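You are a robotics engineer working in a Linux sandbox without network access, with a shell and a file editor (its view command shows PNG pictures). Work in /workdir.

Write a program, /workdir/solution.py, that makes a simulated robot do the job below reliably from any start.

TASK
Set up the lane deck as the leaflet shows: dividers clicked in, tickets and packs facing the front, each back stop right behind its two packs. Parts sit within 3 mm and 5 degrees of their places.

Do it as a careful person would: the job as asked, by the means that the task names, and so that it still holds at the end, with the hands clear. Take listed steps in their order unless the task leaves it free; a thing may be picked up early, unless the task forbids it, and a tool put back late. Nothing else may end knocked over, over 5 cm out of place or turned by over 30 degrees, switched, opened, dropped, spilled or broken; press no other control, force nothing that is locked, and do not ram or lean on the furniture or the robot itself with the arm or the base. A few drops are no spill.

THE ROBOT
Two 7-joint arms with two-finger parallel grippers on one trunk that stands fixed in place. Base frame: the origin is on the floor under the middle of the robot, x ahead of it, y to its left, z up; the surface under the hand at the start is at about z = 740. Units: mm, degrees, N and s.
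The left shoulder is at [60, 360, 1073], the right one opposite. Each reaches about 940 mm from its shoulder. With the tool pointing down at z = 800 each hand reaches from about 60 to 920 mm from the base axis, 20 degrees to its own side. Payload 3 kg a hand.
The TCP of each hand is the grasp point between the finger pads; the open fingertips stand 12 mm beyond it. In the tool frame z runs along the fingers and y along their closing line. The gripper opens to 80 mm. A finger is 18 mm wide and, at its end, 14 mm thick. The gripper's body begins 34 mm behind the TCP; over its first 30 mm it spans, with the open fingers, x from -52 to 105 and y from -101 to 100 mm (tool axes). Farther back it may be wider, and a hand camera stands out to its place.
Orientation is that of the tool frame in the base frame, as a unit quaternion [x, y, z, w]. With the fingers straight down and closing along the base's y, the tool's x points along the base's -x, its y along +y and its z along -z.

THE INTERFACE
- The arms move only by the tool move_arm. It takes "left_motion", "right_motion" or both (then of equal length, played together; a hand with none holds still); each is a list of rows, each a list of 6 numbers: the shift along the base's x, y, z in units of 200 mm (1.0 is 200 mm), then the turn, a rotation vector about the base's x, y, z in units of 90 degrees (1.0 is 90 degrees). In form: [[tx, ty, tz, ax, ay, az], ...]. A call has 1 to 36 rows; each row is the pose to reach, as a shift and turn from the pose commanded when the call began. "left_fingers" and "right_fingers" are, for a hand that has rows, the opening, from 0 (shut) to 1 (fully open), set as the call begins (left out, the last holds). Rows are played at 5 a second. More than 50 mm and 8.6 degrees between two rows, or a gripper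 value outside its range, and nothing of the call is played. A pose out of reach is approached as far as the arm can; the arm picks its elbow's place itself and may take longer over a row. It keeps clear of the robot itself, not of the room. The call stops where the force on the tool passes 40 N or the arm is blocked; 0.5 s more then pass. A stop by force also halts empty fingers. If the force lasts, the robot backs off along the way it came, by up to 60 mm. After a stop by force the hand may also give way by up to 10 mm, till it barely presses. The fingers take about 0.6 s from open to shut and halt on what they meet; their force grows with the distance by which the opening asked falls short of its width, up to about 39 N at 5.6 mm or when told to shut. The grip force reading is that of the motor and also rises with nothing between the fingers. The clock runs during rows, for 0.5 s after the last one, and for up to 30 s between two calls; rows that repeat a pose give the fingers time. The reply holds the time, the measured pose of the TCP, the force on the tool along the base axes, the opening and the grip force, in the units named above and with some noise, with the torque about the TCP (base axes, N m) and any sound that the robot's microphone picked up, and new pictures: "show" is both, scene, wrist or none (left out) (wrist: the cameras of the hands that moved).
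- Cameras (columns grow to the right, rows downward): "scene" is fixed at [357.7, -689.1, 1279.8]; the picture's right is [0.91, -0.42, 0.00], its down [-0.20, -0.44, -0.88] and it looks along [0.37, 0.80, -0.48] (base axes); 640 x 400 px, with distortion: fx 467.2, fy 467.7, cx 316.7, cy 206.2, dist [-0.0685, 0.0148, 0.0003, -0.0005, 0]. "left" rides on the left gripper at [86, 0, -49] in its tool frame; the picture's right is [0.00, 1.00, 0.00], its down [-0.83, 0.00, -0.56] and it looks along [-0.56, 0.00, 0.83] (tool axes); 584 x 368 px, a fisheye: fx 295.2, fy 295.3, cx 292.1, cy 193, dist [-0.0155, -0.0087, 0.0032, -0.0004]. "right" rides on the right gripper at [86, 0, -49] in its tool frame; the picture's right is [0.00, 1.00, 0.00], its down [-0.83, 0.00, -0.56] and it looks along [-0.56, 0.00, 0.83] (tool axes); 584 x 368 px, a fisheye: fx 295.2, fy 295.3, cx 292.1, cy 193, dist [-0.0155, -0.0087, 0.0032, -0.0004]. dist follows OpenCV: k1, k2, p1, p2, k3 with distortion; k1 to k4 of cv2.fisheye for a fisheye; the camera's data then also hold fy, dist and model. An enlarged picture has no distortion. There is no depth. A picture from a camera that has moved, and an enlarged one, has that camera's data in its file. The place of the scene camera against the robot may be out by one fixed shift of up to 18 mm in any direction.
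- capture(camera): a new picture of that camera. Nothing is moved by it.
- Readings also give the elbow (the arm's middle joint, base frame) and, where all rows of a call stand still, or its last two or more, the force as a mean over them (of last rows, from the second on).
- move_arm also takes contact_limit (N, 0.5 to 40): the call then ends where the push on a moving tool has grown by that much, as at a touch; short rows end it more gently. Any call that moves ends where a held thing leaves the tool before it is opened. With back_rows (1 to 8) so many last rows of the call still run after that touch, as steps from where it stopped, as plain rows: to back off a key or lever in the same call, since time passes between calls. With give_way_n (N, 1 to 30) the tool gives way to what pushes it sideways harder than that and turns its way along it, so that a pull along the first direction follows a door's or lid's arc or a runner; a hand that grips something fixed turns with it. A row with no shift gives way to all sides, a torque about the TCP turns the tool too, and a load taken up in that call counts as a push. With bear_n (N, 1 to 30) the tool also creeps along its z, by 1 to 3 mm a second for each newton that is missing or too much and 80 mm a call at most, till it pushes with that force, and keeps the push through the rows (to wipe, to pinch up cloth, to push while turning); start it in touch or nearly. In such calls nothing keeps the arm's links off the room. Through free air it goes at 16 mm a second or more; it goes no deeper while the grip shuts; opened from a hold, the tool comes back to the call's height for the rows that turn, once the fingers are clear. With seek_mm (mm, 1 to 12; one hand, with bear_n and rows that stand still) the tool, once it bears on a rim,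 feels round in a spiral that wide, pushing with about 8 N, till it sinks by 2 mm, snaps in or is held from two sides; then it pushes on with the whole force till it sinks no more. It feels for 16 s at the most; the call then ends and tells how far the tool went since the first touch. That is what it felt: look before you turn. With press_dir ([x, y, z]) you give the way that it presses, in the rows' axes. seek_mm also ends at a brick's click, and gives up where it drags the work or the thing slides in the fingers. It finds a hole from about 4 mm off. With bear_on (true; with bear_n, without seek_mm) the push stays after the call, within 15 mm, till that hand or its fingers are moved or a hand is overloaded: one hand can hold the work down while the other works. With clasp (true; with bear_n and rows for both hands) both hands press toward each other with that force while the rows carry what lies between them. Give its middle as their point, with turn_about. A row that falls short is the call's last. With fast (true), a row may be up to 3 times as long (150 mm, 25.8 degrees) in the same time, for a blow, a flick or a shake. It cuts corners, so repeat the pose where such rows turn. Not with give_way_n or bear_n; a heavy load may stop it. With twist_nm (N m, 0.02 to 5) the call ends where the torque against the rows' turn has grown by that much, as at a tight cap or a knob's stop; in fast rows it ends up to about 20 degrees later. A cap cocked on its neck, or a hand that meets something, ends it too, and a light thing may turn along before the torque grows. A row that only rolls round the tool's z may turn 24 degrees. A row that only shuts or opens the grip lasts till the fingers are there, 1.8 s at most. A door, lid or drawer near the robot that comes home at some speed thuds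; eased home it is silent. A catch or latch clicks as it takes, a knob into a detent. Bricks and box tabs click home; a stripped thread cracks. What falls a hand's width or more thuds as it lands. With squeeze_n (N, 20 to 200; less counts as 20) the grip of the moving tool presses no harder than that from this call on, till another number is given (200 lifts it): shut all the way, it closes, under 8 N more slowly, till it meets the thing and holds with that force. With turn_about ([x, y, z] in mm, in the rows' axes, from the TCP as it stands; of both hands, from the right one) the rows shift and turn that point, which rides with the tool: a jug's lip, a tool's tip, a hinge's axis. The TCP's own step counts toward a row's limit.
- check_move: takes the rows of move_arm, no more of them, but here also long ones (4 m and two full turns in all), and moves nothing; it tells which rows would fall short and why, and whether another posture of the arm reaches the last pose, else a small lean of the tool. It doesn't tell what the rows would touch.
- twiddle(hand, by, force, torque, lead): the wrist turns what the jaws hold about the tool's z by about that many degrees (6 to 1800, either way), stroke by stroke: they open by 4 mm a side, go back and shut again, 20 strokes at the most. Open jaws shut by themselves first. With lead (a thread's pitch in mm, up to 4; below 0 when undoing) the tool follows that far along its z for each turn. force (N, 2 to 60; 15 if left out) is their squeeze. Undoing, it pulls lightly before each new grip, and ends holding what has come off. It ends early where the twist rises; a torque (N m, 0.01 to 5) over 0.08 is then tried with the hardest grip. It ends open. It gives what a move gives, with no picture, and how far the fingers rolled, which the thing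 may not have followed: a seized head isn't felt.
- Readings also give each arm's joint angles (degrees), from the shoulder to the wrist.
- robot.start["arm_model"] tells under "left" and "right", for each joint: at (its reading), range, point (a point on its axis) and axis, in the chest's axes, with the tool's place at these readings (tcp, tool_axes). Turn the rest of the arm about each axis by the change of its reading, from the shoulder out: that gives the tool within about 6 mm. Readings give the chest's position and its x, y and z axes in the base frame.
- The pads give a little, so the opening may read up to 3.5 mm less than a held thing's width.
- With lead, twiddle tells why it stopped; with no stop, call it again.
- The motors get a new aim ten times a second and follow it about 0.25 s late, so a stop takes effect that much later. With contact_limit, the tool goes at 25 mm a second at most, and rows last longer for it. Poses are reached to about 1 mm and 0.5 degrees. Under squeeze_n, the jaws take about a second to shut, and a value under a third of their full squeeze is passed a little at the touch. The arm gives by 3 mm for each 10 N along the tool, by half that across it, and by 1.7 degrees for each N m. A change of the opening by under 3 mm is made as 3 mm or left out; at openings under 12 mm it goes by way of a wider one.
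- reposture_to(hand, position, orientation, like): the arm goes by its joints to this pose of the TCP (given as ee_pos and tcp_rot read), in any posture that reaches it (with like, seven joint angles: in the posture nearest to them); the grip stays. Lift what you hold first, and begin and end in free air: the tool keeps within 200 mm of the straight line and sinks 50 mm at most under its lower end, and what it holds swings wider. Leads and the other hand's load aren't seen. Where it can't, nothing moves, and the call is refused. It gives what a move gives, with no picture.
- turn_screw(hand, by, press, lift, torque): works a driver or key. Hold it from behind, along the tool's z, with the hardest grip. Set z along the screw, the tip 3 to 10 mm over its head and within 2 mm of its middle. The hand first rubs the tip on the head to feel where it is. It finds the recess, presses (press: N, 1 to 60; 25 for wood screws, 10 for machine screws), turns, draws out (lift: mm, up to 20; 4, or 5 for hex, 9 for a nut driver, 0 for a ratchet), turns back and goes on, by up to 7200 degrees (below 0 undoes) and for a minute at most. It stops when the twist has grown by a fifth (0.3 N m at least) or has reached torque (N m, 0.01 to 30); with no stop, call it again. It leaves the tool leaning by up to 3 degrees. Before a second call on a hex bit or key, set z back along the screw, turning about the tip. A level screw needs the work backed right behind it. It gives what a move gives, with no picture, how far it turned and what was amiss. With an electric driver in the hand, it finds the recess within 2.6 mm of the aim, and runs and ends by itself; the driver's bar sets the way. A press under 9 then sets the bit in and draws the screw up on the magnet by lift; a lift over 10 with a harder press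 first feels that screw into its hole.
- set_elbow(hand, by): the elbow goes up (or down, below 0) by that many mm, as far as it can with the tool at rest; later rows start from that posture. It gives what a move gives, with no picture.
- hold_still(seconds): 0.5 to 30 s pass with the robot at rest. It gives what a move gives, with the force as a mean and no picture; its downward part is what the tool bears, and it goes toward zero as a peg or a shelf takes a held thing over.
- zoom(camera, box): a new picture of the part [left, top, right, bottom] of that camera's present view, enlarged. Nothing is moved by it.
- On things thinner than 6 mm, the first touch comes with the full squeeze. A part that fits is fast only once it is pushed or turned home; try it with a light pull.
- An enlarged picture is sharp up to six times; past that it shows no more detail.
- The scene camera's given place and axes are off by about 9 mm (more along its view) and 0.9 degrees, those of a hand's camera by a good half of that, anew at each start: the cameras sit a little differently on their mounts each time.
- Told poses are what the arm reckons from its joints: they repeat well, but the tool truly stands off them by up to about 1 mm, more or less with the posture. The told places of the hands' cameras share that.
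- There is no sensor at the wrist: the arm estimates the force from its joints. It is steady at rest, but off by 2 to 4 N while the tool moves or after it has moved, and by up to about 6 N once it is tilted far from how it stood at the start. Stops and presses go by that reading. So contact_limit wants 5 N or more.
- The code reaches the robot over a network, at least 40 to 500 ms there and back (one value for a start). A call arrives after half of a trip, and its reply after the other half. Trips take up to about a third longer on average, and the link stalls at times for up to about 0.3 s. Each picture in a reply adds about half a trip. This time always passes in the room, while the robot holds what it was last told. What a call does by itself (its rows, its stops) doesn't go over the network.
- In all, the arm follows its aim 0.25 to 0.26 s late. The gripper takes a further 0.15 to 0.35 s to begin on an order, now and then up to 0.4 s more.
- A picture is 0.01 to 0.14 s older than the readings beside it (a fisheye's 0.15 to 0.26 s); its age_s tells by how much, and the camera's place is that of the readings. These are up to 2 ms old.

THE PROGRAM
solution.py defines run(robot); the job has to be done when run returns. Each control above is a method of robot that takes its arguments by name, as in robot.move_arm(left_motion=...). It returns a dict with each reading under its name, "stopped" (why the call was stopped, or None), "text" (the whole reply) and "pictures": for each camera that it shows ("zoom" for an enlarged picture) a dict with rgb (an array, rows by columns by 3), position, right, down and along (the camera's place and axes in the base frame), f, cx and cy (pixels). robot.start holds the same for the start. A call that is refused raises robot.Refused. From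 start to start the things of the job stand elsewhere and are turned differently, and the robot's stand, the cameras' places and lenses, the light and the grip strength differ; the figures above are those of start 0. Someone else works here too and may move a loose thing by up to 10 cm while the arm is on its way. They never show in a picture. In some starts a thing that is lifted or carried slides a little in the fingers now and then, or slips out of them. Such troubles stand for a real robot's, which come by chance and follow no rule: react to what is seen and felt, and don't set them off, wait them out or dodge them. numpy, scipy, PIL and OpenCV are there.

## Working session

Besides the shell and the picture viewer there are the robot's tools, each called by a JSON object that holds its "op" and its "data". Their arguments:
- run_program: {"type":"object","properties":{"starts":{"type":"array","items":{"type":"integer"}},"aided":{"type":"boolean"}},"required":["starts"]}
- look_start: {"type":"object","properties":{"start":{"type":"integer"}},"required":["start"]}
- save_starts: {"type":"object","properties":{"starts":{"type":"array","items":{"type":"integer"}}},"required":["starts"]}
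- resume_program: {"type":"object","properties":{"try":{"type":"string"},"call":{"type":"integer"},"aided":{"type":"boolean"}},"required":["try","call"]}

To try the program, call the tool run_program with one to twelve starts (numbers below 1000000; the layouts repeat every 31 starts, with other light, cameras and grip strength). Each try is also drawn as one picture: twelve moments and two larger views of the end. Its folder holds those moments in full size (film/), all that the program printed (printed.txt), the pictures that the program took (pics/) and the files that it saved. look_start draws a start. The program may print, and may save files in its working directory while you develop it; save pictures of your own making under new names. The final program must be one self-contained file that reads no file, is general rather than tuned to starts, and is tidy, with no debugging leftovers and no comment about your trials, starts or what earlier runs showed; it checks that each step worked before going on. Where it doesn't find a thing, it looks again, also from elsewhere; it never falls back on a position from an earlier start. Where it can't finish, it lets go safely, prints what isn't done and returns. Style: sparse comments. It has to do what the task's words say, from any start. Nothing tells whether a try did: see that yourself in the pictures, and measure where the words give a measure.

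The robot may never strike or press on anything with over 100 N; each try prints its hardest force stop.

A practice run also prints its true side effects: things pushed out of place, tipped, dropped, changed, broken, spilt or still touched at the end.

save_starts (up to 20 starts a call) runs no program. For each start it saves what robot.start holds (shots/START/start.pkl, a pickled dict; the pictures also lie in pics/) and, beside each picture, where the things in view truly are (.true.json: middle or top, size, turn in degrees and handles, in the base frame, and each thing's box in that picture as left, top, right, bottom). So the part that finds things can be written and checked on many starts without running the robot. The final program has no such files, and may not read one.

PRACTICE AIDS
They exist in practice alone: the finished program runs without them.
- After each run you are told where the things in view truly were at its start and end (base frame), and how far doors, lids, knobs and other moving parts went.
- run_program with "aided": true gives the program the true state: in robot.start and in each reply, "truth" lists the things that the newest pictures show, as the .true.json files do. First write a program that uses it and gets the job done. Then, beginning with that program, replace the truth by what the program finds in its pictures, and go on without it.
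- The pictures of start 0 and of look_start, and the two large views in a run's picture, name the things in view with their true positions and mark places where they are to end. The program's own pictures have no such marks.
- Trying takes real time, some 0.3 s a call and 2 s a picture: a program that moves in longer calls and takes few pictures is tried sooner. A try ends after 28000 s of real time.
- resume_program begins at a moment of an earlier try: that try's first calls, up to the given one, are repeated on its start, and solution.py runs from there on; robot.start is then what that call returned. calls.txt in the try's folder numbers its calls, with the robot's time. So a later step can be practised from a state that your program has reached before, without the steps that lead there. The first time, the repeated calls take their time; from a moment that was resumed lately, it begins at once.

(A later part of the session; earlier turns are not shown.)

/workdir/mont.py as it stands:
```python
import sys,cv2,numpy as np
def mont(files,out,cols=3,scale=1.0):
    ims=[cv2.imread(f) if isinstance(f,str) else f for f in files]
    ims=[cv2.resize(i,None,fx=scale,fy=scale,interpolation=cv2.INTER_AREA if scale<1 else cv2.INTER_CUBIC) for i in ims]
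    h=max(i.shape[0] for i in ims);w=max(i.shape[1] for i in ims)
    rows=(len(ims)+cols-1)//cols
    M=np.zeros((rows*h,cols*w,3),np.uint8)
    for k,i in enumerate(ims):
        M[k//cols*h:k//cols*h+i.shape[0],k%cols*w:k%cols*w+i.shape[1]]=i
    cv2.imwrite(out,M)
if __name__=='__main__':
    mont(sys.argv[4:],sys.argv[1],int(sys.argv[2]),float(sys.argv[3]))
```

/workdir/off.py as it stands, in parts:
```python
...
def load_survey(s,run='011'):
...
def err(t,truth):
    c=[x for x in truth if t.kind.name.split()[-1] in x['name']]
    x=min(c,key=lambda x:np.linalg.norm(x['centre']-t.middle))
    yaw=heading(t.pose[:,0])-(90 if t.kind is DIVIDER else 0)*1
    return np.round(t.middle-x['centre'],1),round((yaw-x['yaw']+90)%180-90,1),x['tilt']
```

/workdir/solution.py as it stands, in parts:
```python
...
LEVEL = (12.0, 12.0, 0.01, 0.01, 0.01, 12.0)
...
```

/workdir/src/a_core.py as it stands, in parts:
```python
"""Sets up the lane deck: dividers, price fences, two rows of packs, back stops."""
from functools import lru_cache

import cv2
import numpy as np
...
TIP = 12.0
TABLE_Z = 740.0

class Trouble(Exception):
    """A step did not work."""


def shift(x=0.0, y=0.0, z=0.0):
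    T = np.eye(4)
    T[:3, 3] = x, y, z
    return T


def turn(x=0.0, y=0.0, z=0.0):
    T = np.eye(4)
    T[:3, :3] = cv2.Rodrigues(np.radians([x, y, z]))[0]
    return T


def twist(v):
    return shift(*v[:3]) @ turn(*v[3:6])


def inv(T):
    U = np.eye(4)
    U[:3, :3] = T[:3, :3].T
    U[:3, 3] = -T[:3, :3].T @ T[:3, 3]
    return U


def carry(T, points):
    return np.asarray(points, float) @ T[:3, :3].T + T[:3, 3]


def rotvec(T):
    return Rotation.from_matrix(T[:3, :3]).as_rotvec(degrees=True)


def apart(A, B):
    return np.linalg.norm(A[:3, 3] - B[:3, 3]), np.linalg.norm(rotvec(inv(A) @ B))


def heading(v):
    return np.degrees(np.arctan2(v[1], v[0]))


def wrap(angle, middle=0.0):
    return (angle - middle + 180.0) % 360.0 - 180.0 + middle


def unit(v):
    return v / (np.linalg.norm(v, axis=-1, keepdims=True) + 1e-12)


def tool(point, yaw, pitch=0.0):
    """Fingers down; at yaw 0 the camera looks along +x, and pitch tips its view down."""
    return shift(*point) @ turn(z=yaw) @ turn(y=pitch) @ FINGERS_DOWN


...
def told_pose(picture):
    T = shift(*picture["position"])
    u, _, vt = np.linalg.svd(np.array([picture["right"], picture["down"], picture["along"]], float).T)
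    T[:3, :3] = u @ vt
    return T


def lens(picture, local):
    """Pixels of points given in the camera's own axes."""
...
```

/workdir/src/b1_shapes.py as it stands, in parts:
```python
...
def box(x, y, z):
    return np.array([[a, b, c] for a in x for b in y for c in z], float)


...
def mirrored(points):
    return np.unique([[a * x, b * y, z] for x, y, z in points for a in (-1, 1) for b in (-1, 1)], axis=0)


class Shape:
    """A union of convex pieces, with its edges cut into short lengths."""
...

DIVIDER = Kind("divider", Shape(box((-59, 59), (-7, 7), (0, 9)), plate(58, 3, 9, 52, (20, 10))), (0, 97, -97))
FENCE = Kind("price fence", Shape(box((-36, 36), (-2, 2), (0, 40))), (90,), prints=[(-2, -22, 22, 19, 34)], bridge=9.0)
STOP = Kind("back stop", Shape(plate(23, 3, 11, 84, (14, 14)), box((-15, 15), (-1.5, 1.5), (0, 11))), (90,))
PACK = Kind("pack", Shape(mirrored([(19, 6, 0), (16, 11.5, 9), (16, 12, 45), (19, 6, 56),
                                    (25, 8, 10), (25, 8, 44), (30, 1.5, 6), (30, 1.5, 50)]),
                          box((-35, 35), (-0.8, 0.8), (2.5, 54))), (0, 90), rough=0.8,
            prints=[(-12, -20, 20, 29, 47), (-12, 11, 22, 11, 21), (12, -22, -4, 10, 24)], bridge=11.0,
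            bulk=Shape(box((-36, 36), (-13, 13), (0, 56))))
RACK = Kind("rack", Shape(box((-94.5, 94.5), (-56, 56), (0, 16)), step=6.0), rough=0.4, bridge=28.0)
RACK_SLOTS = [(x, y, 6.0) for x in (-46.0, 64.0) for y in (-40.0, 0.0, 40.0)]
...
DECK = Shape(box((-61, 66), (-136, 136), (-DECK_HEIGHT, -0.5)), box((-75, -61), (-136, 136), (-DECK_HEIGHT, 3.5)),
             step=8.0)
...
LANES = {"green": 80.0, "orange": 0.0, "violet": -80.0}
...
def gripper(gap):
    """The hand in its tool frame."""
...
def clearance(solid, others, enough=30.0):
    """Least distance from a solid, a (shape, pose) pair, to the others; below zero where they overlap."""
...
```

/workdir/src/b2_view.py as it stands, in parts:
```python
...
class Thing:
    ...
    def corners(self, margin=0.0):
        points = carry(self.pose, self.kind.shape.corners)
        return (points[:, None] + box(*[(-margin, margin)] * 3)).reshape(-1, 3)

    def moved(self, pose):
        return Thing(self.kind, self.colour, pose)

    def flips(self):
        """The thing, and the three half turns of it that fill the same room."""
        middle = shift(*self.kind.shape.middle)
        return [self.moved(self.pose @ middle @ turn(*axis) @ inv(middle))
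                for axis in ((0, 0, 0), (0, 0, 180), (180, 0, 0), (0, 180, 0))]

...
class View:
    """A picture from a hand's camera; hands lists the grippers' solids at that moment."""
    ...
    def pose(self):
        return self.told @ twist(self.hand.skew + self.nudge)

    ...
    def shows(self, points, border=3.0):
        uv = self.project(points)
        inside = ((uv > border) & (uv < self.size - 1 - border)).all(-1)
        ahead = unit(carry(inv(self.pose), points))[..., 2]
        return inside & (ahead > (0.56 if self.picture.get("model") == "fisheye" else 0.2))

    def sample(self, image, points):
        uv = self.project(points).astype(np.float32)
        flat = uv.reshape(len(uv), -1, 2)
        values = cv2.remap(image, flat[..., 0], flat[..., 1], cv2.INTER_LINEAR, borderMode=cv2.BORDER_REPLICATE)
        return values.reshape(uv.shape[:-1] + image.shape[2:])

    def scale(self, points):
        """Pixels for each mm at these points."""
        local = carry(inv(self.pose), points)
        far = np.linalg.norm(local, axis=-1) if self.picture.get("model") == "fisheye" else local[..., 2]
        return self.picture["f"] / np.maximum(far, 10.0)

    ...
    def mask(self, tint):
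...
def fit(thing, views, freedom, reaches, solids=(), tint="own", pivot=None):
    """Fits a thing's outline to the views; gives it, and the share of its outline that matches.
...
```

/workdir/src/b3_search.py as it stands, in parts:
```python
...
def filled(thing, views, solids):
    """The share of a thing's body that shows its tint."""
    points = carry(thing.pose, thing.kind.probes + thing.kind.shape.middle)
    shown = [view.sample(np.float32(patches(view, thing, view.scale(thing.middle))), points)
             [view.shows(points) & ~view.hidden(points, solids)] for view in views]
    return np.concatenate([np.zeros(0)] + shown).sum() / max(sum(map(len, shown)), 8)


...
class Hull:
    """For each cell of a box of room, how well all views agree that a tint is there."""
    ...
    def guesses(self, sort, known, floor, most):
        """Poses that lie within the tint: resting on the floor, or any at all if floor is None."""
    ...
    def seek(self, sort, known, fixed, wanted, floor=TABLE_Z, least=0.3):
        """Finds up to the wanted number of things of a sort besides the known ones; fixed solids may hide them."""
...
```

View /workdir/v/a.png

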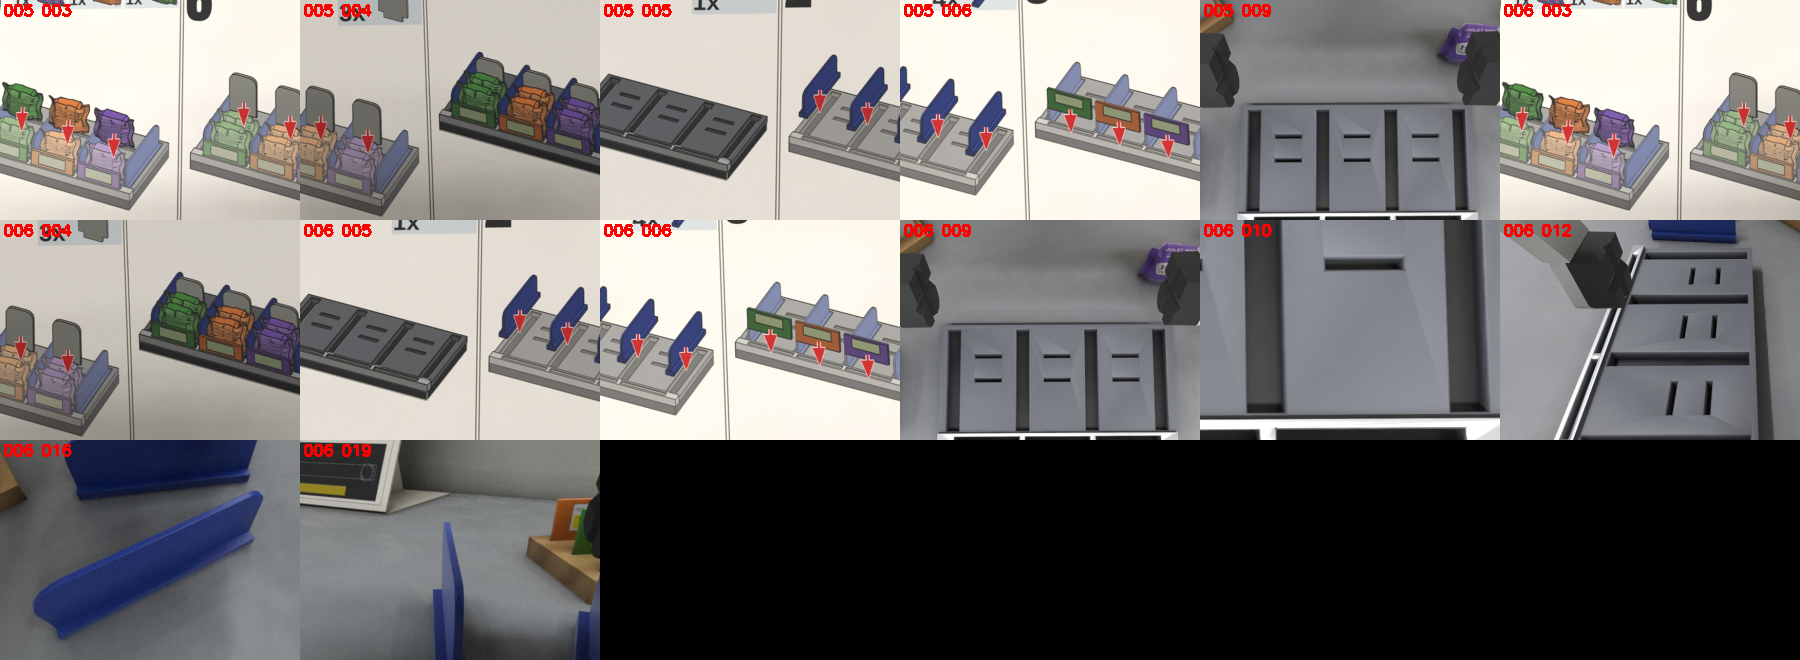

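```bash
cd /workdir && cat > t9.py <<'E'
from off import *
ims=[]
for s in (34,47,56):
    deck,V,truth=load_survey(s)
    hull=Hull(V,(380,-620,742),(1000,620,830))
    F=hull.seek(Thing(DIVIDER,'blue',None),[],[(DECK,deck)],4)
    for t in F:
        if not t.upright: continue
        print(s,t.middle,heading(t.pose[:,0]))
        P=t.pose
        if P[0,0]<0: P=P@turn(z=180)
        x,z=np.meshgrid(np.arange(-75,75,.35),np.arange(65,-10,-.35))
        pts=carry(P,np.stack([x,0*x,z],-1))
        v=max([v for v in V if v.shows(t.corners()).all()],key=lambda v:abs(unit(v.pose[:3,3]-t.middle)@P[:3,1])*v.scale(t.middle))
        ims.append(np.uint8(np.clip(v.sample(v.rgb,pts)*1.3,0,255))[:,:,::-1].copy())
a=cv2.rotate(cv2.imread('runs/006_start0/pics/005_zoom.png'),cv2.ROTATE_180);print(a.shape)
mont(ims,'v/a.png',4)
b=cv2.rotate(cv2.imread('runs/006_start0/pics/006_zoom.png'),cv2.ROTATE_180)
mont([a[:, a.shape[1]//2:],b[:,:b.shape[1]//2],b[:,b.shape[1]//3:5*b.shape[1]//6]],'v/b.png',3,1.5)
E
python3 t9.py
```

```text
34 [700.18 286.63 766.  ] -153.49957960220982
34 [544.59  94.1  766.  ] -164.39579446432649
34 [620.7  199.98 766.  ] -172.16595854237397
34 [494.48 150.62 766.  ] 176.0658143936991
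47 [642.13 405.3  766.  ] 179.43894884518394
47 [618.55 363.4  766.  ] -179.09433186181747
56 [657.54 268.37 766.  ] 176.53063305693183
56 [686.99 388.59 766.  ] 161.9473428737246
56 [578.34 207.4  766.  ] 170.00708928546862
56 [582.29 317.23 766.  ] -179.0749348528519
(584, 584, 3)
```

View /workdir/v/a.png

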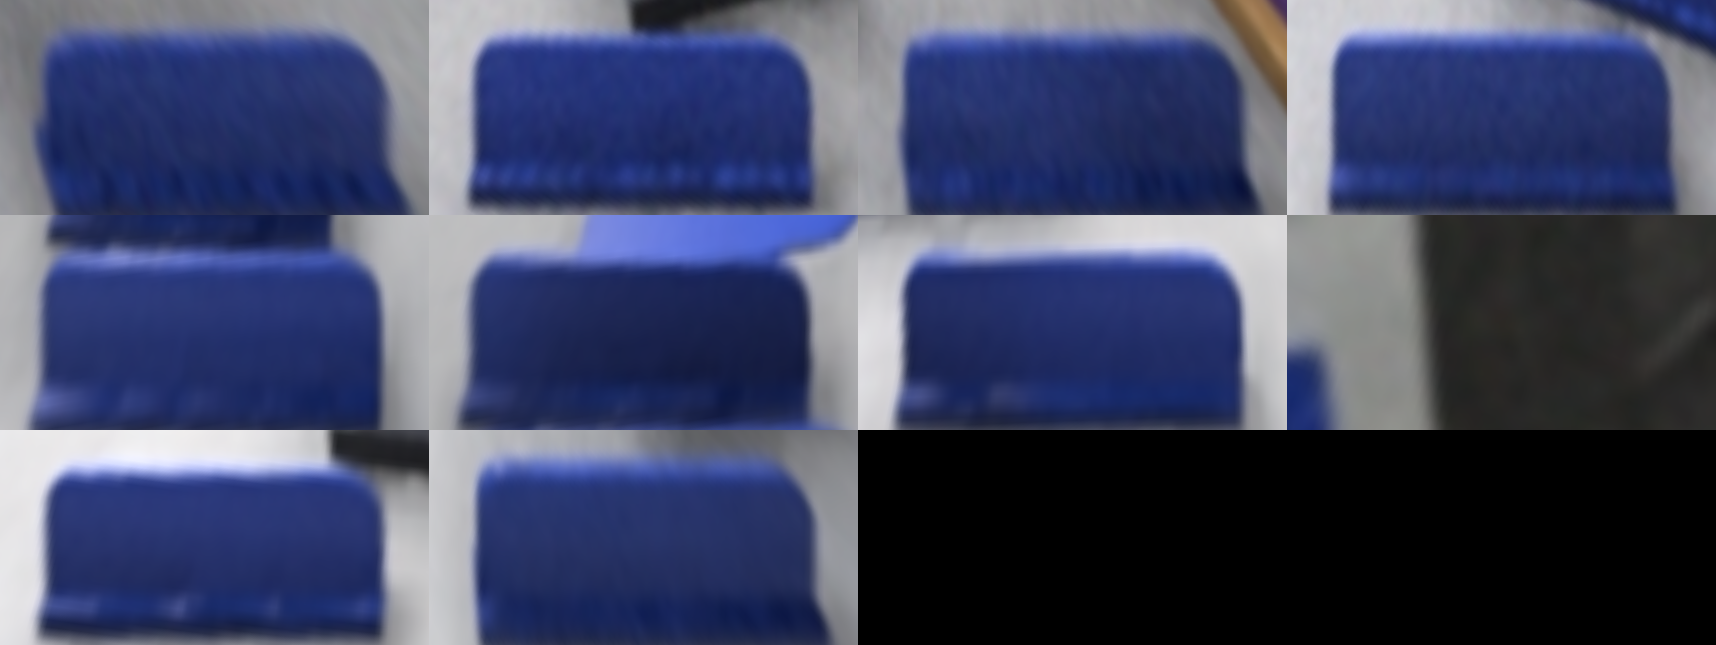

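View /workdir/v/b.png

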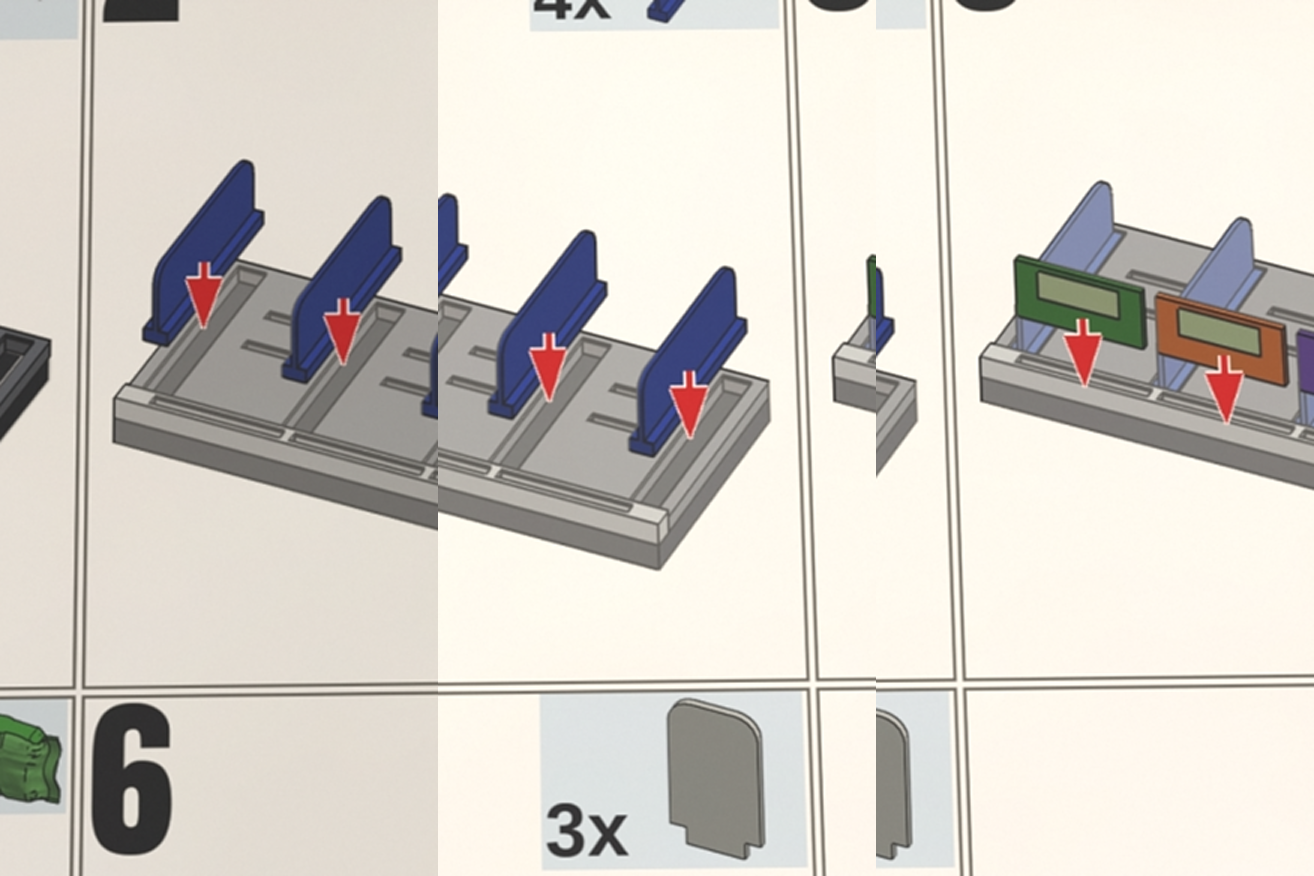

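```bash
cd /workdir && python3 - <<'E'
import cv2,numpy as np
from mont import mont
b=cv2.rotate(cv2.imread('runs/006_start0/pics/006_zoom.png'),cv2.ROTATE_180)
c=cv2.resize(b[160:320,110:230],None,fx=6,fy=6,interpolation=cv2.INTER_CUBIC)
# affine rectification of the plate's plane
o=np.array([(648-438)/1.5,436/1.5]); ex=(np.array([(738-438)/1.5,317/1.5])-o)/116; ez=np.array([-0.02,-1])*0.92
x,z=np.meshgrid(np.arange(-20,140,.2),np.arange(70,-25,-.2))
uv=(o+x[...,None]*ex+z[...,None]*ez).astype(np.float32)
r=cv2.remap(b,uv[...,0],uv[...,1],cv2.INTER_CUBIC)
mont([c,r],'v/a.png',2)
E
ls runs/004_start0/pics/*zoom*
```

```text
runs/004_start0/pics/003_zoom.json
runs/004_start0/pics/003_zoom.png
```

View /workdir/v/a.png

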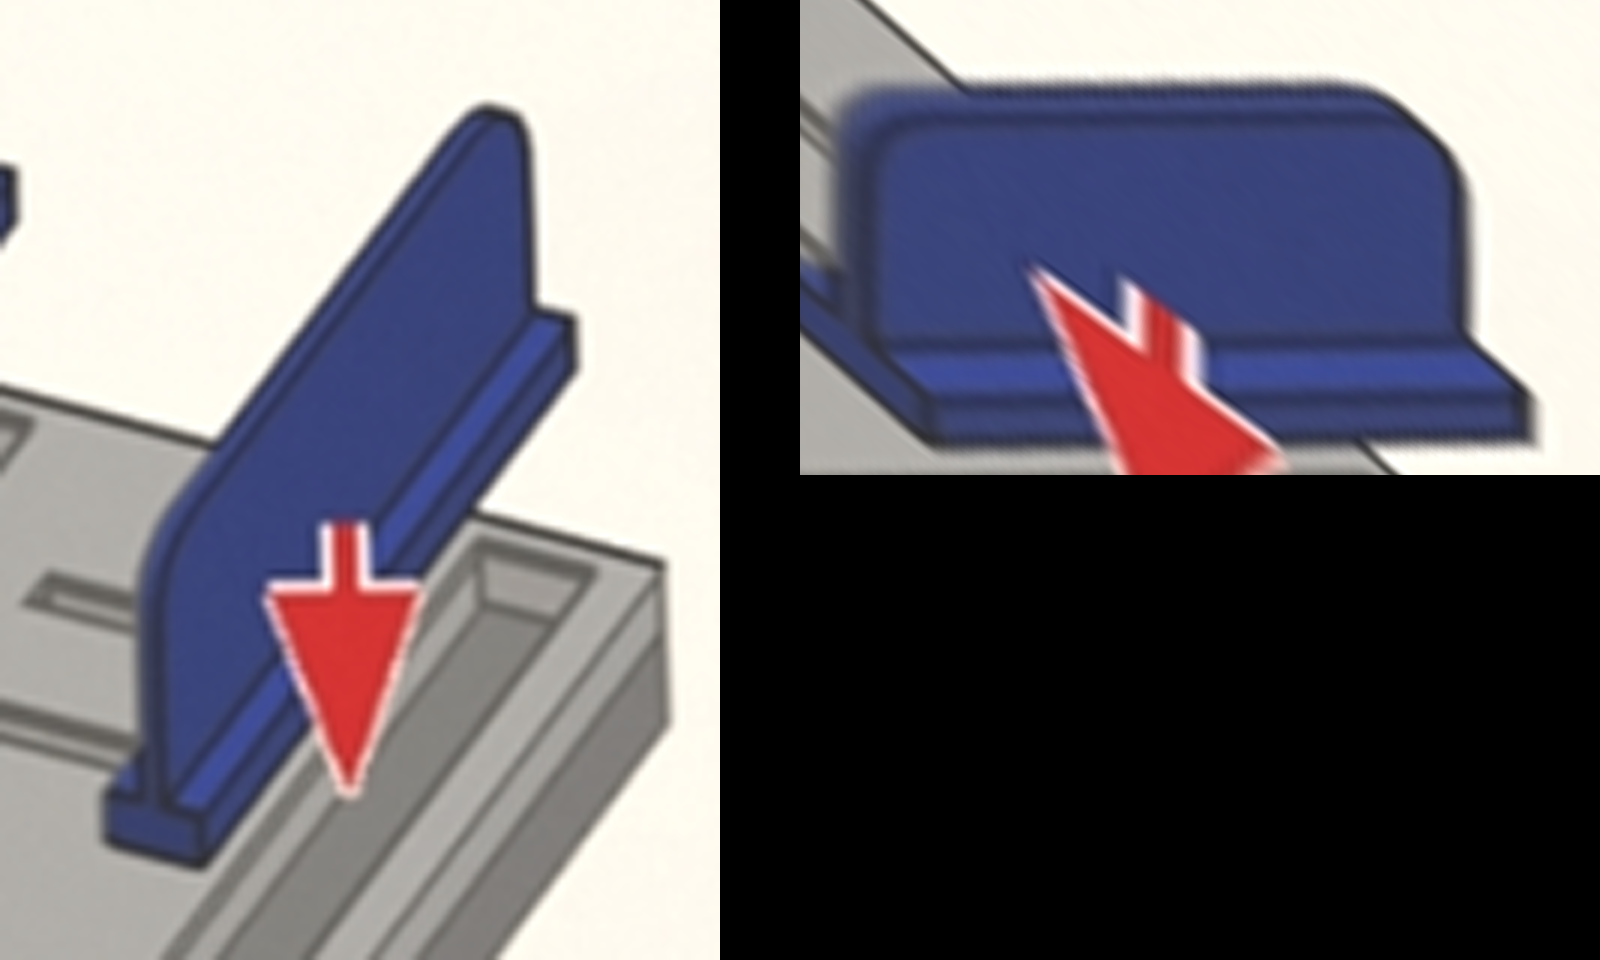

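```bash
cd /workdir && sed -i 's/plate(58, 3, 9, 52, (20, 10))/plate(58, 3, 9, 52, (10, 21))/' src/b1_shapes.py && python3 - <<'E'
import pickle
s=pickle.load(open('shots/0/start.pkl','rb'))
for side in ('left','right'):
    m=s['arm_model'][side]; print(side,m['range'],m['at'])
print([k for k in s])
E
cat runs/012_start0/printed.txt | cut -c1-220 | head -12
cat > t9.py <<'E'
from off import *
deck,V,truth=load_survey(47)
print([ (x['name'],x['centre'],x['yaw']) for x in truth if 'fence' in x['name'] or 'stop' in x['name']])
ims=[]
for v in V:
    c=np.mean([x['centre'] for x in truth if 'fence' in x['name'] or 'stop' in x['name']],0)
    if v.shows(c):
        im=v.picture['rgb'][:,:,::-1].copy(); m=np.uint8(v.mask('wood')*255)
        ims+=[cv2.rotate(im,cv2.ROTATE_180),cv2.rotate(np.dstack([m]*3),cv2.ROTATE_180)]
mont(ims[:8],'v/a.png',4,0.75)
E
python3 t9.py
```

```text
left [[-164.0, 164.0], [-99.0, 99.0], [-164.0, 164.0], [6.0, 174.0], [-164.0, 164.0], [-33.0, 179.0], [-209.0, 119.0]] [-3.26, -5.84, 0.09, 123.37, 0.07, 62.39, -3.09]
right [[-164.0, 164.0], [-99.0, 99.0], [-164.0, 164.0], [6.0, 174.0], [-164.0, 164.0], [-33.0, 179.0], [-209.0, 119.0]] [22.21, -3.63, 6.83, 120.97, 0.48, 62.66, 28.81]
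['stopped', 'text', 'time_s', 'left_ee_pos', 'left_tcp_rot', 'left_contact_force', 'left_wrist_torque', 'left_finger_gap', 'left_gripper_force', 'left_joint angles', 'left_elbow', 'right_ee_pos', 'right_tcp_rot', 'right_contact_force', 'right_wrist_torque', 'right_finger_gap', 'right_gripper_force', 'right_joint angles', 'right_elbow', 'chest position', 'chest axes', 'pictures', 'arm_model']
every row is in reach
every row is in reach
{'stopped': None, 'text': 'left hand would fall short: row 1 (row 1: the arm is stretched; short by 10.0 mm and 1.0 degrees; no clear posture reaches the last pose from here; it does with the tool turned by [18.0, -24.0,
every row is in reach 8.387255027562105
div28 yaws -180.0 180.0 clear 1.9999999998429416 cam [-1.  0.  0.] [-1.  0.  0.]
   right [0.5 0.2] 337  [80.9, -44.9, -74.9, 143.2, 2.0, 43.3, -173.0] [-0.6 -0.1 -0.9]
   left [0.2 0.1] 245  [18.3, 14.7, 12.7, 119.8, 63.7, 39.4, -199.2] [ 1.   0.8 -1.4]
   right [0.5 0.1] 322  [107.4, -37.1, -80.8, 140.3, 9.7, 27.1, -165.8] [-1.1 -1.6 -1.6]
   check {'text': 'every row is in reach', 'every row is in reach': ''}
   right [0.5 0.1] 313  [125.6, -37.7, -94.4, 138.5, 10.2, 17.8, -166.4] [-0.7 -0.7 -0.7]
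   left now [0.2 0.1]
   right [0.3 0.1] 322  [105.0, -37.3, -79.1, 140.3, 9.3, 28.5, -165.6] [-0.9  0.8 -2.3]
[('aloe price fence', [850.0, 396.0, 766.0], -69.0), ('back stop', [852.0, 278.0, 788.0], -69.0), ('peach price fence', [888.0, 410.0, 766.0], -69.0), ('back stop', [890.0, 293.0, 788.0], -69.0), ('violet price fence', [813.0, 381.0, 766.0], -69.0), ('back stop', [927.0, 307.0, 788.0], -69.0)]
```

View /workdir/v/a.png

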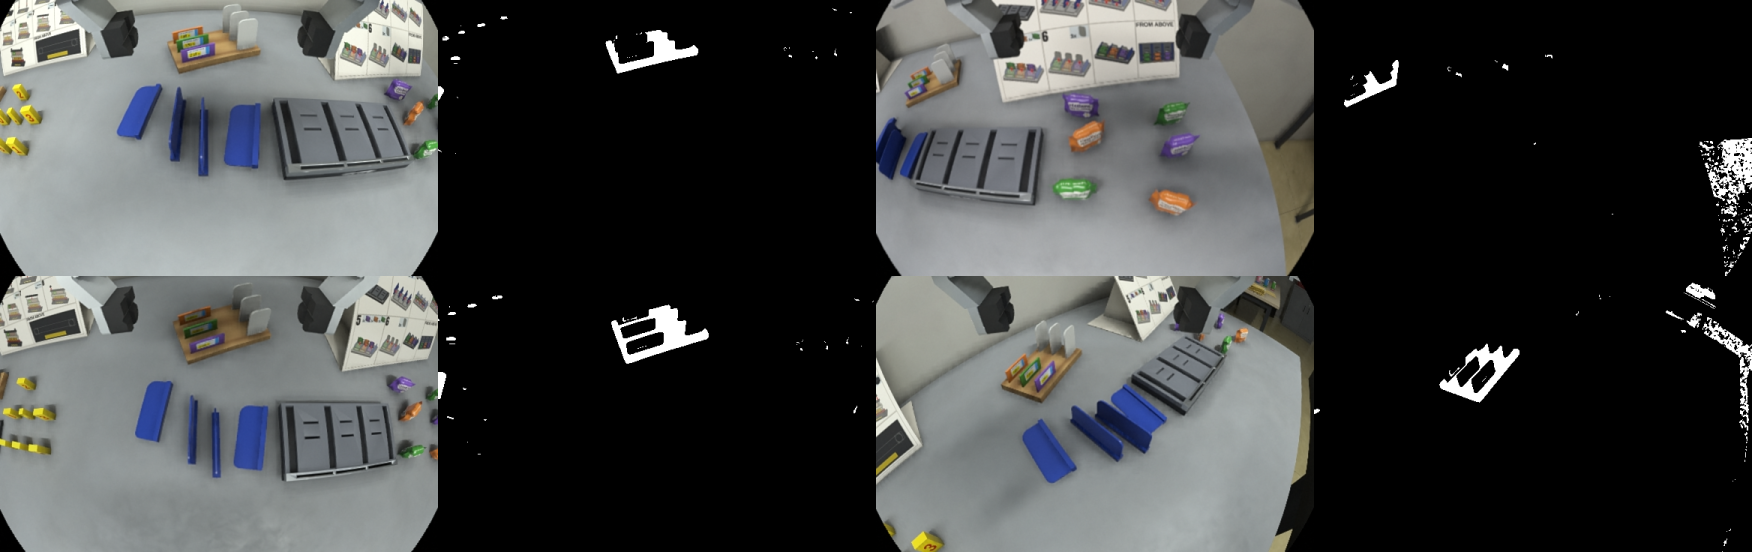

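```bash
cd /workdir && cat > src/c_hand.py <<'E'


# ---------------------------------------------------------------- hands

ARM_SPAN, WRIST_OFFSET, WRIST_BACK = 719.0, 88.0, 207.0
FOREARM = Shape(box((-55, 55), (-55, 55), (-55, 400)), step=25.0)


class Hand:
    """One arm with its gripper and camera. held: what it holds, with its pose in the tool frame."""

    def __init__(self, robot, side):
        self.robot, self.side = robot, side
        self.sign = 1.0 if side == "left" else -1.0
        self.read(robot.start)
        self.optics = robot.start["pictures"][side]
        self.mount = inv(self.pose) @ told_pose(self.optics)
        self.skew = np.zeros(6)
        self.shoulder = np.add(robot.start["chest position"], robot.start["arm_model"][side]["point"][0])
        self.home = tool((470, 400 * self.sign, 1050), -40 * self.sign)
        self.other = self.held = self.width = None

    def read(self, reply):
        self.reply = reply
        self.pose = shift(*reply[self.side + "_ee_pos"])
        self.pose[:3, :3] = Rotation.from_quat(reply[self.side + "_tcp_rot"]).as_matrix()
        self.gap = reply[self.side + "_finger_gap"]

    @property
    def load(self):
        return self.held and self.held.moved(self.pose @ self.held.pose)

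    @property
    def solid(self):
        return gripper(round(self.gap)), self.pose

    @property
    def arm(self):
        wrist = carry(self.pose, [0, 0, -WRIST_BACK])
        along = unit(self.reply[self.side + "_elbow"] - wrist)
        return [self.solid, (FOREARM, frame(wrist, along, unit(np.cross(along, [0.1, 1, 0]))))]

    def spare(self, T):
        """How far the arm stays short of its full stretch in this pose."""
        way = self.shoulder - carry(T, [0, 0, -WRIST_BACK])
        axial = way @ T[:3, 2]
        return ARM_SPAN - np.hypot(np.linalg.norm(way - axial * T[:3, 2]) - WRIST_OFFSET, axial)

    def wrist(self, T):
        """The yaw that is the middle of the wrist's range at this pose, and the pose's turn from it."""
        middle = heading(carry(T, [0, 0, -WRIST_BACK]) - self.shoulder) - 45.0 * self.sign
        return middle, wrap(heading([T[1, 1] - T[0, 0], -T[1, 0] - T[0, 1]]) - middle)

    def strain(self, *poses):
        """A penalty for poses near the arm's limits; infinite beyond them."""
        spare = min(self.spare(T) for T in poses)
        wound = max(abs(self.wrist(T)[1]) for T in poses)
        if spare < 10.0 or wound > 160.0:
            return np.inf
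        return max(0.0, 25.0 - spare) / 8.0 + (wound / 130.0) ** 3

    def path(self, start, goal, step):
        a, b = sum(self.wrist(start)), sum(self.wrist(goal))
        lean_a, lean_b = turn(z=-a) @ start, turn(z=-b) @ goal
        lean = rotvec(lean_b @ inv(lean_a))
        way = goal[:3, 3] - start[:3, 3]
        n = int(max(1, np.ceil(np.linalg.norm(way) / step),
                    np.ceil((abs(b - a) + np.linalg.norm(lean)) / min(8.0, step / 3))))
        poses = []
        for s in np.r_[0.4 / n, np.arange(1, n) / n, 1 - 0.4 / n, 1.0] if n > 1 else [1.0]:
            T = turn(z=a + s * (b - a)) @ turn(*(s * lean)) @ lean_a
            T[:3, 3] = start[:3, 3] + s * way
            poses.append(T)
        return poses

    def play(self, poses, opening=None, **options):
        """One call of move_arm; gives the reason why it stopped, if it did."""
        options[self.side + "_motion"] = [np.r_[(T[:3, 3] - self.pose[:3, 3]) / 200.0,
                                                rotvec(T @ inv(self.pose)) / 90.0].tolist() for T in poses]
        if opening is not None:
            options[self.side + "_fingers"] = float(np.clip(opening / 80.0, 0.0, 1.0))
        self.read(self.robot.move_arm(**options))
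        if self.held and ("left the tool" in (self.reply["stopped"] or "") or not self.grips(self.width)):
            lost, self.held = self.load, None
            raise Trouble(f"the {lost} slipped out of the {self.side} hand", lost.middle)
        return self.reply["stopped"]

    def move(self, *goals, step=40.0, **options):
        poses = []
        for goal in goals:
            poses += self.path(poses[-1] if poses else self.pose, goal, step) + [goal]
        while poses:
            n = 1
            while n < min(36, len(poses)) and apart(self.pose, poses[n])[1] < 130.0:
                n += 1
            stopped = self.play(poses[:n], **options)
            if stopped or apart(self.pose, poses[n - 1])[0] > 25.0:
                return stopped or "fell short"
            poses = poses[n:]
        return None

    def creep(self, *goals, limit=8.0):
        """A slow move that ends at a touch; gives by how much it stayed short."""
        self.move(*goals, step=5.0, contact_limit=limit)
        return apart(self.pose, goals[-1])[0]

    def grips(self, width):
        return max(1.0, width - 4.5) < self.gap < width + 3.0

    def open(self, opening):
        self.held = None
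        for _ in range(3):
            if abs(self.gap - opening) > 2.0:
                self.play([self.pose] * 3, opening=opening, squeeze_n=200)

    def shut(self, squeeze):
        self.play([self.pose] * 6, opening=0.0, squeeze_n=squeeze)
        for _ in range(3):
            before = self.gap
            self.play([self.pose])
            if before - self.gap < 0.4:
                break

    def viewpoint(self, target, distance, yaw, slant):
        """Tool pose whose camera faces the target, slant degrees off the vertical."""
        along = (tool((0, 0, 0), 0.0) @ self.mount)[:3, 2]
        T = tool((0, 0, 0), yaw, np.degrees(np.arctan2(along[0], -along[2])) - slant)
        camera = T @ self.mount
        return shift(*(np.asarray(target) - distance * camera[:3, 2] - camera[:3, 3])) @ T

    def look(self, points=None):
        """A whole picture, or an enlarged one that takes in the given points."""
        if points is None:
            picture = self.robot.capture(camera=self.side)["pictures"][self.side]
        else:
            height, width = self.optics["rgb"].shape[:2]
            uv = lens(self.optics, carry(inv(self.pose @ self.mount @ twist(self.skew)), points))
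            low = np.clip(uv.min(0) - 6, 0, [width - 40, height - 40])
            high = np.clip(uv.max(0) + 6, low + 40, [width, height])
            picture = self.robot.zoom(camera=self.side, box=[int(v) for v in (*low, *high)])["pictures"]["zoom"]
        return View(picture, self, [self.solid, self.other.solid])
E
cat > src/d_grips.py <<'E'


# ---------------------------------------------------------------- grips

class Grip:
    """A tool pose in a thing's frame, the width between the pads, and a penalty for awkwardness."""

    def __init__(self, pose, width, cost=0.0):
        self.pose, self.width, self.cost = pose, width, cost
        self.release = min(80, max(15, width + 7))
        self.openings = sorted({min(80, width + 28), min(80, width + 16), self.release}, reverse=True)


def grips(*rows):
    """Rows: closing line, width, where the fingers enter, their way in, depth, leans, penalty. All are mirrored."""
    found = {}
    for closing, width, entry, way, depth, leans, cost in rows:
        for mirror, sign, side, lean in product(box((1, -1), (1, -1), (1,)), (1, -1), (1, -1), leans):
            way_in = carry(turn(*(side * lean * closing)), way * mirror)
            T = frame(entry * mirror + depth * way_in, way_in, sign * closing)
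            found[tuple(T.round(2).ravel())] = Grip(T, width, cost + lean / 12.0)
    return sorted(found.values(), key=lambda grip: grip.cost)


X, Y, Z = np.eye(3)
LEANS = (0, 15, 30)
GRIPS = {
    DIVIDER: grips((Y, 3, (0, 0, 52), -Z, 11, LEANS, 0), (Y, 3, (26, 0, 52), -Z, 11, LEANS, 2),
                   (Y, 3, (58, 0, 26), -X, 11, LEANS, 4), (Z, 52, (28, 0, 26), Y, 0, (0,), 3)),
    FENCE: grips((Y, 4, (0, 0, 40), -Z, 9, LEANS, 0), (Y, 4, (18, 0, 40), -Z, 9, LEANS, 2),
                 (Y, 4, (36, 0, 20), -X, 9, LEANS, 4), (Y, 4, (0, 0, 0), Z, 9, LEANS, 4),
                 (Z, 40, (22, 0, 20), Y, 0, (0,), 3), (X, 72, (0, 0, 12), Y, 0, (0,), 5)),
    STOP: grips((Y, 3, (0, 0, 84), -Z, 2.5, LEANS, 0), (X, 46, (0, 0, 84), -Z, 11, (10, 20, 28, 35), 3),
                (Y, 3, (23, 0, 45), -X, 9, LEANS, 4), (Y, 3, (0, 0, 0), Z, 12, LEANS, 4),
                (X, 46, (0, 0, 28), Y, 0, (0,), 3)),
    PACK: grips((Y, 26, (0, 0, 56), -Z, 9, LEANS, 0), (Y, 26, (16, 0, 56), -Z, 9, LEANS, 2),
                (X, 72, (0, 0, 56), -Z, 12, (*LEANS, 45), 4), (Y, 26, (36, 0, 28), -X, 9, LEANS, 4),
                (Y, 26, (0, 0, 0), Z, 9, LEANS, 4), (Z, 56, (14, -13, 28), Y, 10, LEANS, 3),
                (X, 72, (0, -13, 22), Y, 10, LEANS, 5))}
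BACK_OFF = 70.0


def lowest(solid):
    return carry(solid[1], solid[0].corners)[:, 2].min()


def reach_for(thing, grip):
    """The tool pose that takes a resting thing, and the grip that results.

    The closing line is made level if it nearly is, and the fingertips stay on or above the table.
    """
    T = thing.pose @ grip.pose
    if abs(T[2, 1]) < 0.18:
        closing = unit(T[:3, 1] * [1, 1, 0])
        T = frame(T[:3, 3], unit(np.cross(T[:3, 0], closing)), closing)
    tips = carry(T, box((-9, 9), (-grip.width / 2 - 20, grip.width / 2 + 20), (TIP,)))[:, 2].min()
    back = max(0.0, TABLE_Z - tips) / -T[2, 2]
    return T @ shift(z=-back), Grip(grip.pose @ shift(z=-back), grip.width, grip.cost + 50 * (back > TIP - 1.0))


def stands(kind, grip):
    """Whether a thing held so can be set down upright on the table."""
    return 0 in kind.rests and grip.pose[2, 2] < -0.65 and lowest((gripper(grip.release), grip.pose)) > 4.0


def room_between(giving, taking):
    """The least room between two hands on one thing, from the one's coming to the other's leaving."""
    if giving.pose[:3, 2] @ taking.pose[:3, 2] > 0.35:
        return 0.0
    one, other = gripper(giving.release), gripper(taking.openings[1])
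    room = 10.0
    for a, b in ((0, 0), (0, -20), (-20, 0), (0, -45), (-45, 0)):
        if room > 0:
            room = clearance((one, giving.pose @ shift(z=a)), [(other, taking.pose @ shift(z=b))], room)
    return room


def meeting(left, right, point):
    """The pose of a thing at which two grips on it form a V."""
    down, across = unit(left.pose[:3, 2] + right.pose[:3, 2]), unit(right.pose[:3, 2] - left.pose[:3, 2])
    return shift(*point) @ inv(frame((left.pose[:3, 3] + right.pose[:3, 3]) / 2, -down, across))
E
python3 - <<'E'
import re
p='/workdir/src/a_core.py'; s=open(p).read()
s=s.replace("from functools import lru_cache\n","from functools import lru_cache\nfrom itertools import product\n")
s=s.replace('''class Trouble(Exception):
    """A step did not work."""
''','''class Trouble(Exception):
    """A step did not work; near: where things may now lie otherwise than thought."""

    def __init__(self, text, near=None):
        super().__init__(text)
        self.near = near
''')
s=s.replace('''def twist(v):''','''def frame(point, z, y):
    T = shift(*point)
    T[:3, :3] = np.c_[np.cross(y, z), y, z]
    return T


def twist(v):''')
open(p,'w').write(s)
E
cat > t9.py <<'E'
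from off import *
for s in (33,34,47,51,54,56,57,37):
    deck,V,truth=load_survey(s)
    hull=Hull(V,(380,-620,742),(1000,620,830))
    t0=time.time()
    out=[]
    def parts(pose): return [Thing(FENCE if x<0 else STOP,None,pose@shift(x,y,z)) for x,y,z in RACK_SLOTS]
    tried=[]
    for g in hull.guesses(Thing(RACK,'wood',None),[],TABLE_Z,3):
        for r in g.flips()[:2]:
            views=[v for v in V if v.shows(r.corners()).mean()>0.5]
            for reaches in ((16,),(10,),(5,3)):
                r,sp=fit(r,views,LEVEL,reaches,[p.solid for p in parts(r.pose)])
            fence=sum(max(filled(Thing(FENCE,c,p.pose),views,[q.solid for q in parts(r.pose) if not np.allclose(q.pose,p.pose)]) for c in LANES) for p in parts(r.pose)[:3])
            tried.append((round(sp,2),round(fence,2),r,views))
    print(s,[(a,b) for a,b,_,_ in tried],round(time.time()-t0,1))
    _,_,r,views=max(tried,key=lambda e:e[0]+e[1])
    P=parts(r.pose)
    for p in P:
        sol=[q.solid for q in P if q is not p]+[r.solid]
        if p.kind is STOP:
            t,sp=fit(p,views,(1,1,.01,.01,.01,1),(3,2),sol,tint=None)
            t2,sp2=fit(p.moved(p.pose@shift(y=17)),views,(1,1,.01,.01,.01,1),(3,2),sol,tint=None)
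            print('   stop',err(p,truth)[:2],err(t,truth)[:2],round(sp,2),round(sp2,2),round(filled(Thing(STOP,'white',t.pose),views,sol),2))
E
python3 t9.py
```

```text
33 [(np.float64(0.71), np.float64(0.0)), (np.float64(0.81), np.float64(1.49)), (np.float64(0.71), np.float64(0.0)), (np.float64(0.81), np.float64(1.49)), (np.float64(0.7), np.float64(0.0)), (np.float64(0.81), np.float64(1.49))] 2.0
   stop (array([-1.1,  1. , -0. ]), np.float64(0.5)) (array([-0.2,  0.6, -0. ]), np.float64(2.4)) 0.77 0.3 0.22
   stop (array([-1.1,  0.7, -0. ]), np.float64(0.5)) (array([-0.1, -0.1, -0. ]), np.float64(0.5)) 0.75 0.3 0.15
   stop (array([-1.2,  1.4, -0. ]), np.float64(0.5)) (array([-0.2,  1.6, -0. ]), np.float64(0.6)) 0.75 0.37 0.17
34 [(np.float64(0.78), np.float64(0.01)), (np.float64(0.86), np.float64(1.38)), (np.float64(0.78), np.float64(0.01)), (np.float64(0.86), np.float64(1.38)), (np.float64(0.39), np.float64(0.4)), (np.float64(0.86), np.float64(1.38))] 2.0
   stop (array([ 0. , -0.7, -0. ]), np.float64(-0.3)) (array([ 0.5, -1.8, -0. ]), np.float64(0.5)) 0.79 0.26 0.41
   stop (array([ 0. , -1.3, -0. ]), np.float64(-0.3)) (array([ 1. , -2.4, -0. ]), np.float64(0.7)) 0.75 0.25 0.11
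   stop (array([ 0. , -0.8, -0. ]), np.float64(-0.3)) (array([ 1.1, -1.3, -0. ]), np.float64(-1.0)) 0.67 0.2 0.14
47 [(np.float64(0.24), np.float64(0.0)), (np.float64(0.25), np.float64(0.0)), (np.float64(0.27), np.float64(0.0)), (np.float64(0.27), np.float64(0.0)), (np.float64(0.24), np.float64(0.0)), (np.float64(0.24), np.float64(0.0))] 0.7
   stop (array([-358. , -791.4,    0. ]), np.float64(68.9)) (array([-358. , -791.4,   -0. ]), np.float64(68.8)) 0.18 0.17 0.0
   stop (array([-358.1, -831.4,   -0. ]), np.float64(68.9)) (array([-358.2, -831.5,    0. ]), np.float64(68.8)) 0.11 0.19 0.0
   stop (array([-358.2, -871.4,   -0. ]), np.float64(68.9)) (array([-358.3, -871.5,    0. ]), np.float64(68.9)) 0.25 0.35 0.0
51 [(np.float64(0.86), np.float64(0.0)), (np.float64(0.93), np.float64(1.34)), (np.float64(0.86), np.float64(0.0)), (np.float64(0.93), np.float64(1.34)), (np.float64(0.86), np.float64(0.0)), (np.float64(0.93), np.float64(1.34))] 2.0
   stop (array([-0.8, -0.6, -0. ]), np.float64(0.3)) (array([-0.1, -0.9, -0. ]), np.float64(-0.3)) 0.83 0.34 0.51
   stop (array([-0. , -0.8, -0. ]), np.float64(0.3)) (array([ 0.7, -0.6, -0. ]), np.float64(-0.3)) 0.76 0.28 0.16
   stop (array([-0.3,  0.1, -0. ]), np.float64(0.3)) (array([ 1.2, -0.4, -0. ]), np.float64(0.8)) 0.73 0.41 0.16
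54 [(np.float64(0.79), np.float64(0.01)), (np.float64(0.88), np.float64(1.26)), (np.float64(0.79), np.float64(0.01)), (np.float64(0.88), np.float64(1.26)), (np.float64(0.79), np.float64(0.01)), (np.float64(0.88), np.float64(1.26))] 2.0
   stop (array([-0.7, -1.9, -0. ]), np.float64(0.0)) (array([-0.5, -2.3, -0. ]), np.float64(0.1)) 0.76 0.33 0.5
   stop (array([-1.2, -1.6, -0. ]), np.float64(0.0)) (array([-0.4, -1.9, -0. ]), np.float64(0.0)) 0.7 0.26 0.11
   stop (array([-0.7, -1.3, -0. ]), np.float64(0.0)) (array([ 0.7, -1.6, -0. ]), np.float64(1.5)) 0.66 0.18 0.1
56 [(np.float64(0.82), np.float64(0.0)), (np.float64(0.89), np.float64(1.19)), (np.float64(0.43), np.float64(0.31)), (np.float64(0.87), np.float64(1.19)), (np.float64(0.82), np.float64(0.0)), (np.float64(0.89), np.float64(1.19))] 2.0
   stop (array([-0.8,  1.3, -0. ]), np.float64(0.3)) (array([-1. ,  1.1, -0. ]), np.float64(1.0)) 0.84 0.24 0.73
   stop (array([-0.4,  1.6, -0. ]), np.float64(0.3)) (array([ 0.7,  0.9, -0. ]), np.float64(-0.4)) 0.78 0.26 0.17
   stop (array([-1. ,  0.8, -0. ]), np.float64(0.3)) (array([ 0.7,  0.6, -0. ]), np.float64(0.0)) 0.74 0.24 0.15
57 [(np.float64(0.7), np.float64(0.0)), (np.float64(0.76), np.float64(1.18)), (np.float64(0.7), np.float64(0.0)), (np.float64(0.76), np.float64(1.18)), (np.float64(0.7), np.float64(0.0)), (np.float64(0.76), np.float64(1.18))] 1.9
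   stop (array([ 0.7,  0.2, -0. ]), np.float64(0.4)) (array([ 0. , -0.4, -0. ]), np.float64(0.1)) 0.79 0.3 0.53
   stop (array([ 0.6,  0.6, -0. ]), np.float64(0.4)) (array([ 1.1, -0.4, -0. ]), np.float64(-0.5)) 0.75 0.31 0.18
   stop (array([ 0.5,  1.1, -0. ]), np.float64(0.4)) (array([ 1.3, -0.1, -0. ]), np.float64(0.5)) 0.72 0.26 0.17
37 [(np.float64(0.68), np.float64(0.01)), (np.float64(0.77), np.float64(1.47)), (np.float64(0.68), np.float64(0.01)), (np.float64(0.77), np.float64(1.47)), (np.float64(0.37), np.float64(0.53)), (np.float64(0.44), np.float64(1.02))] 2.0
   stop (array([-2.4,  0.2, -0. ]), np.float64(-0.1)) (array([-1.9, -0.9, -0. ]), np.float64(1.0)) 0.84 0.25 0.72
   stop (array([-2.2,  0.5, -0. ]), np.float64(-0.1)) (array([-0.8, -0.5, -0. ]), np.float64(-0.7)) 0.77 0.23 0.16
   stop (array([-2.1,  0.7, -0. ]), np.float64(-0.1)) (array([-0.1, -0.5, -0. ]), np.float64(-0.4)) 0.7 0.23 0.2
```

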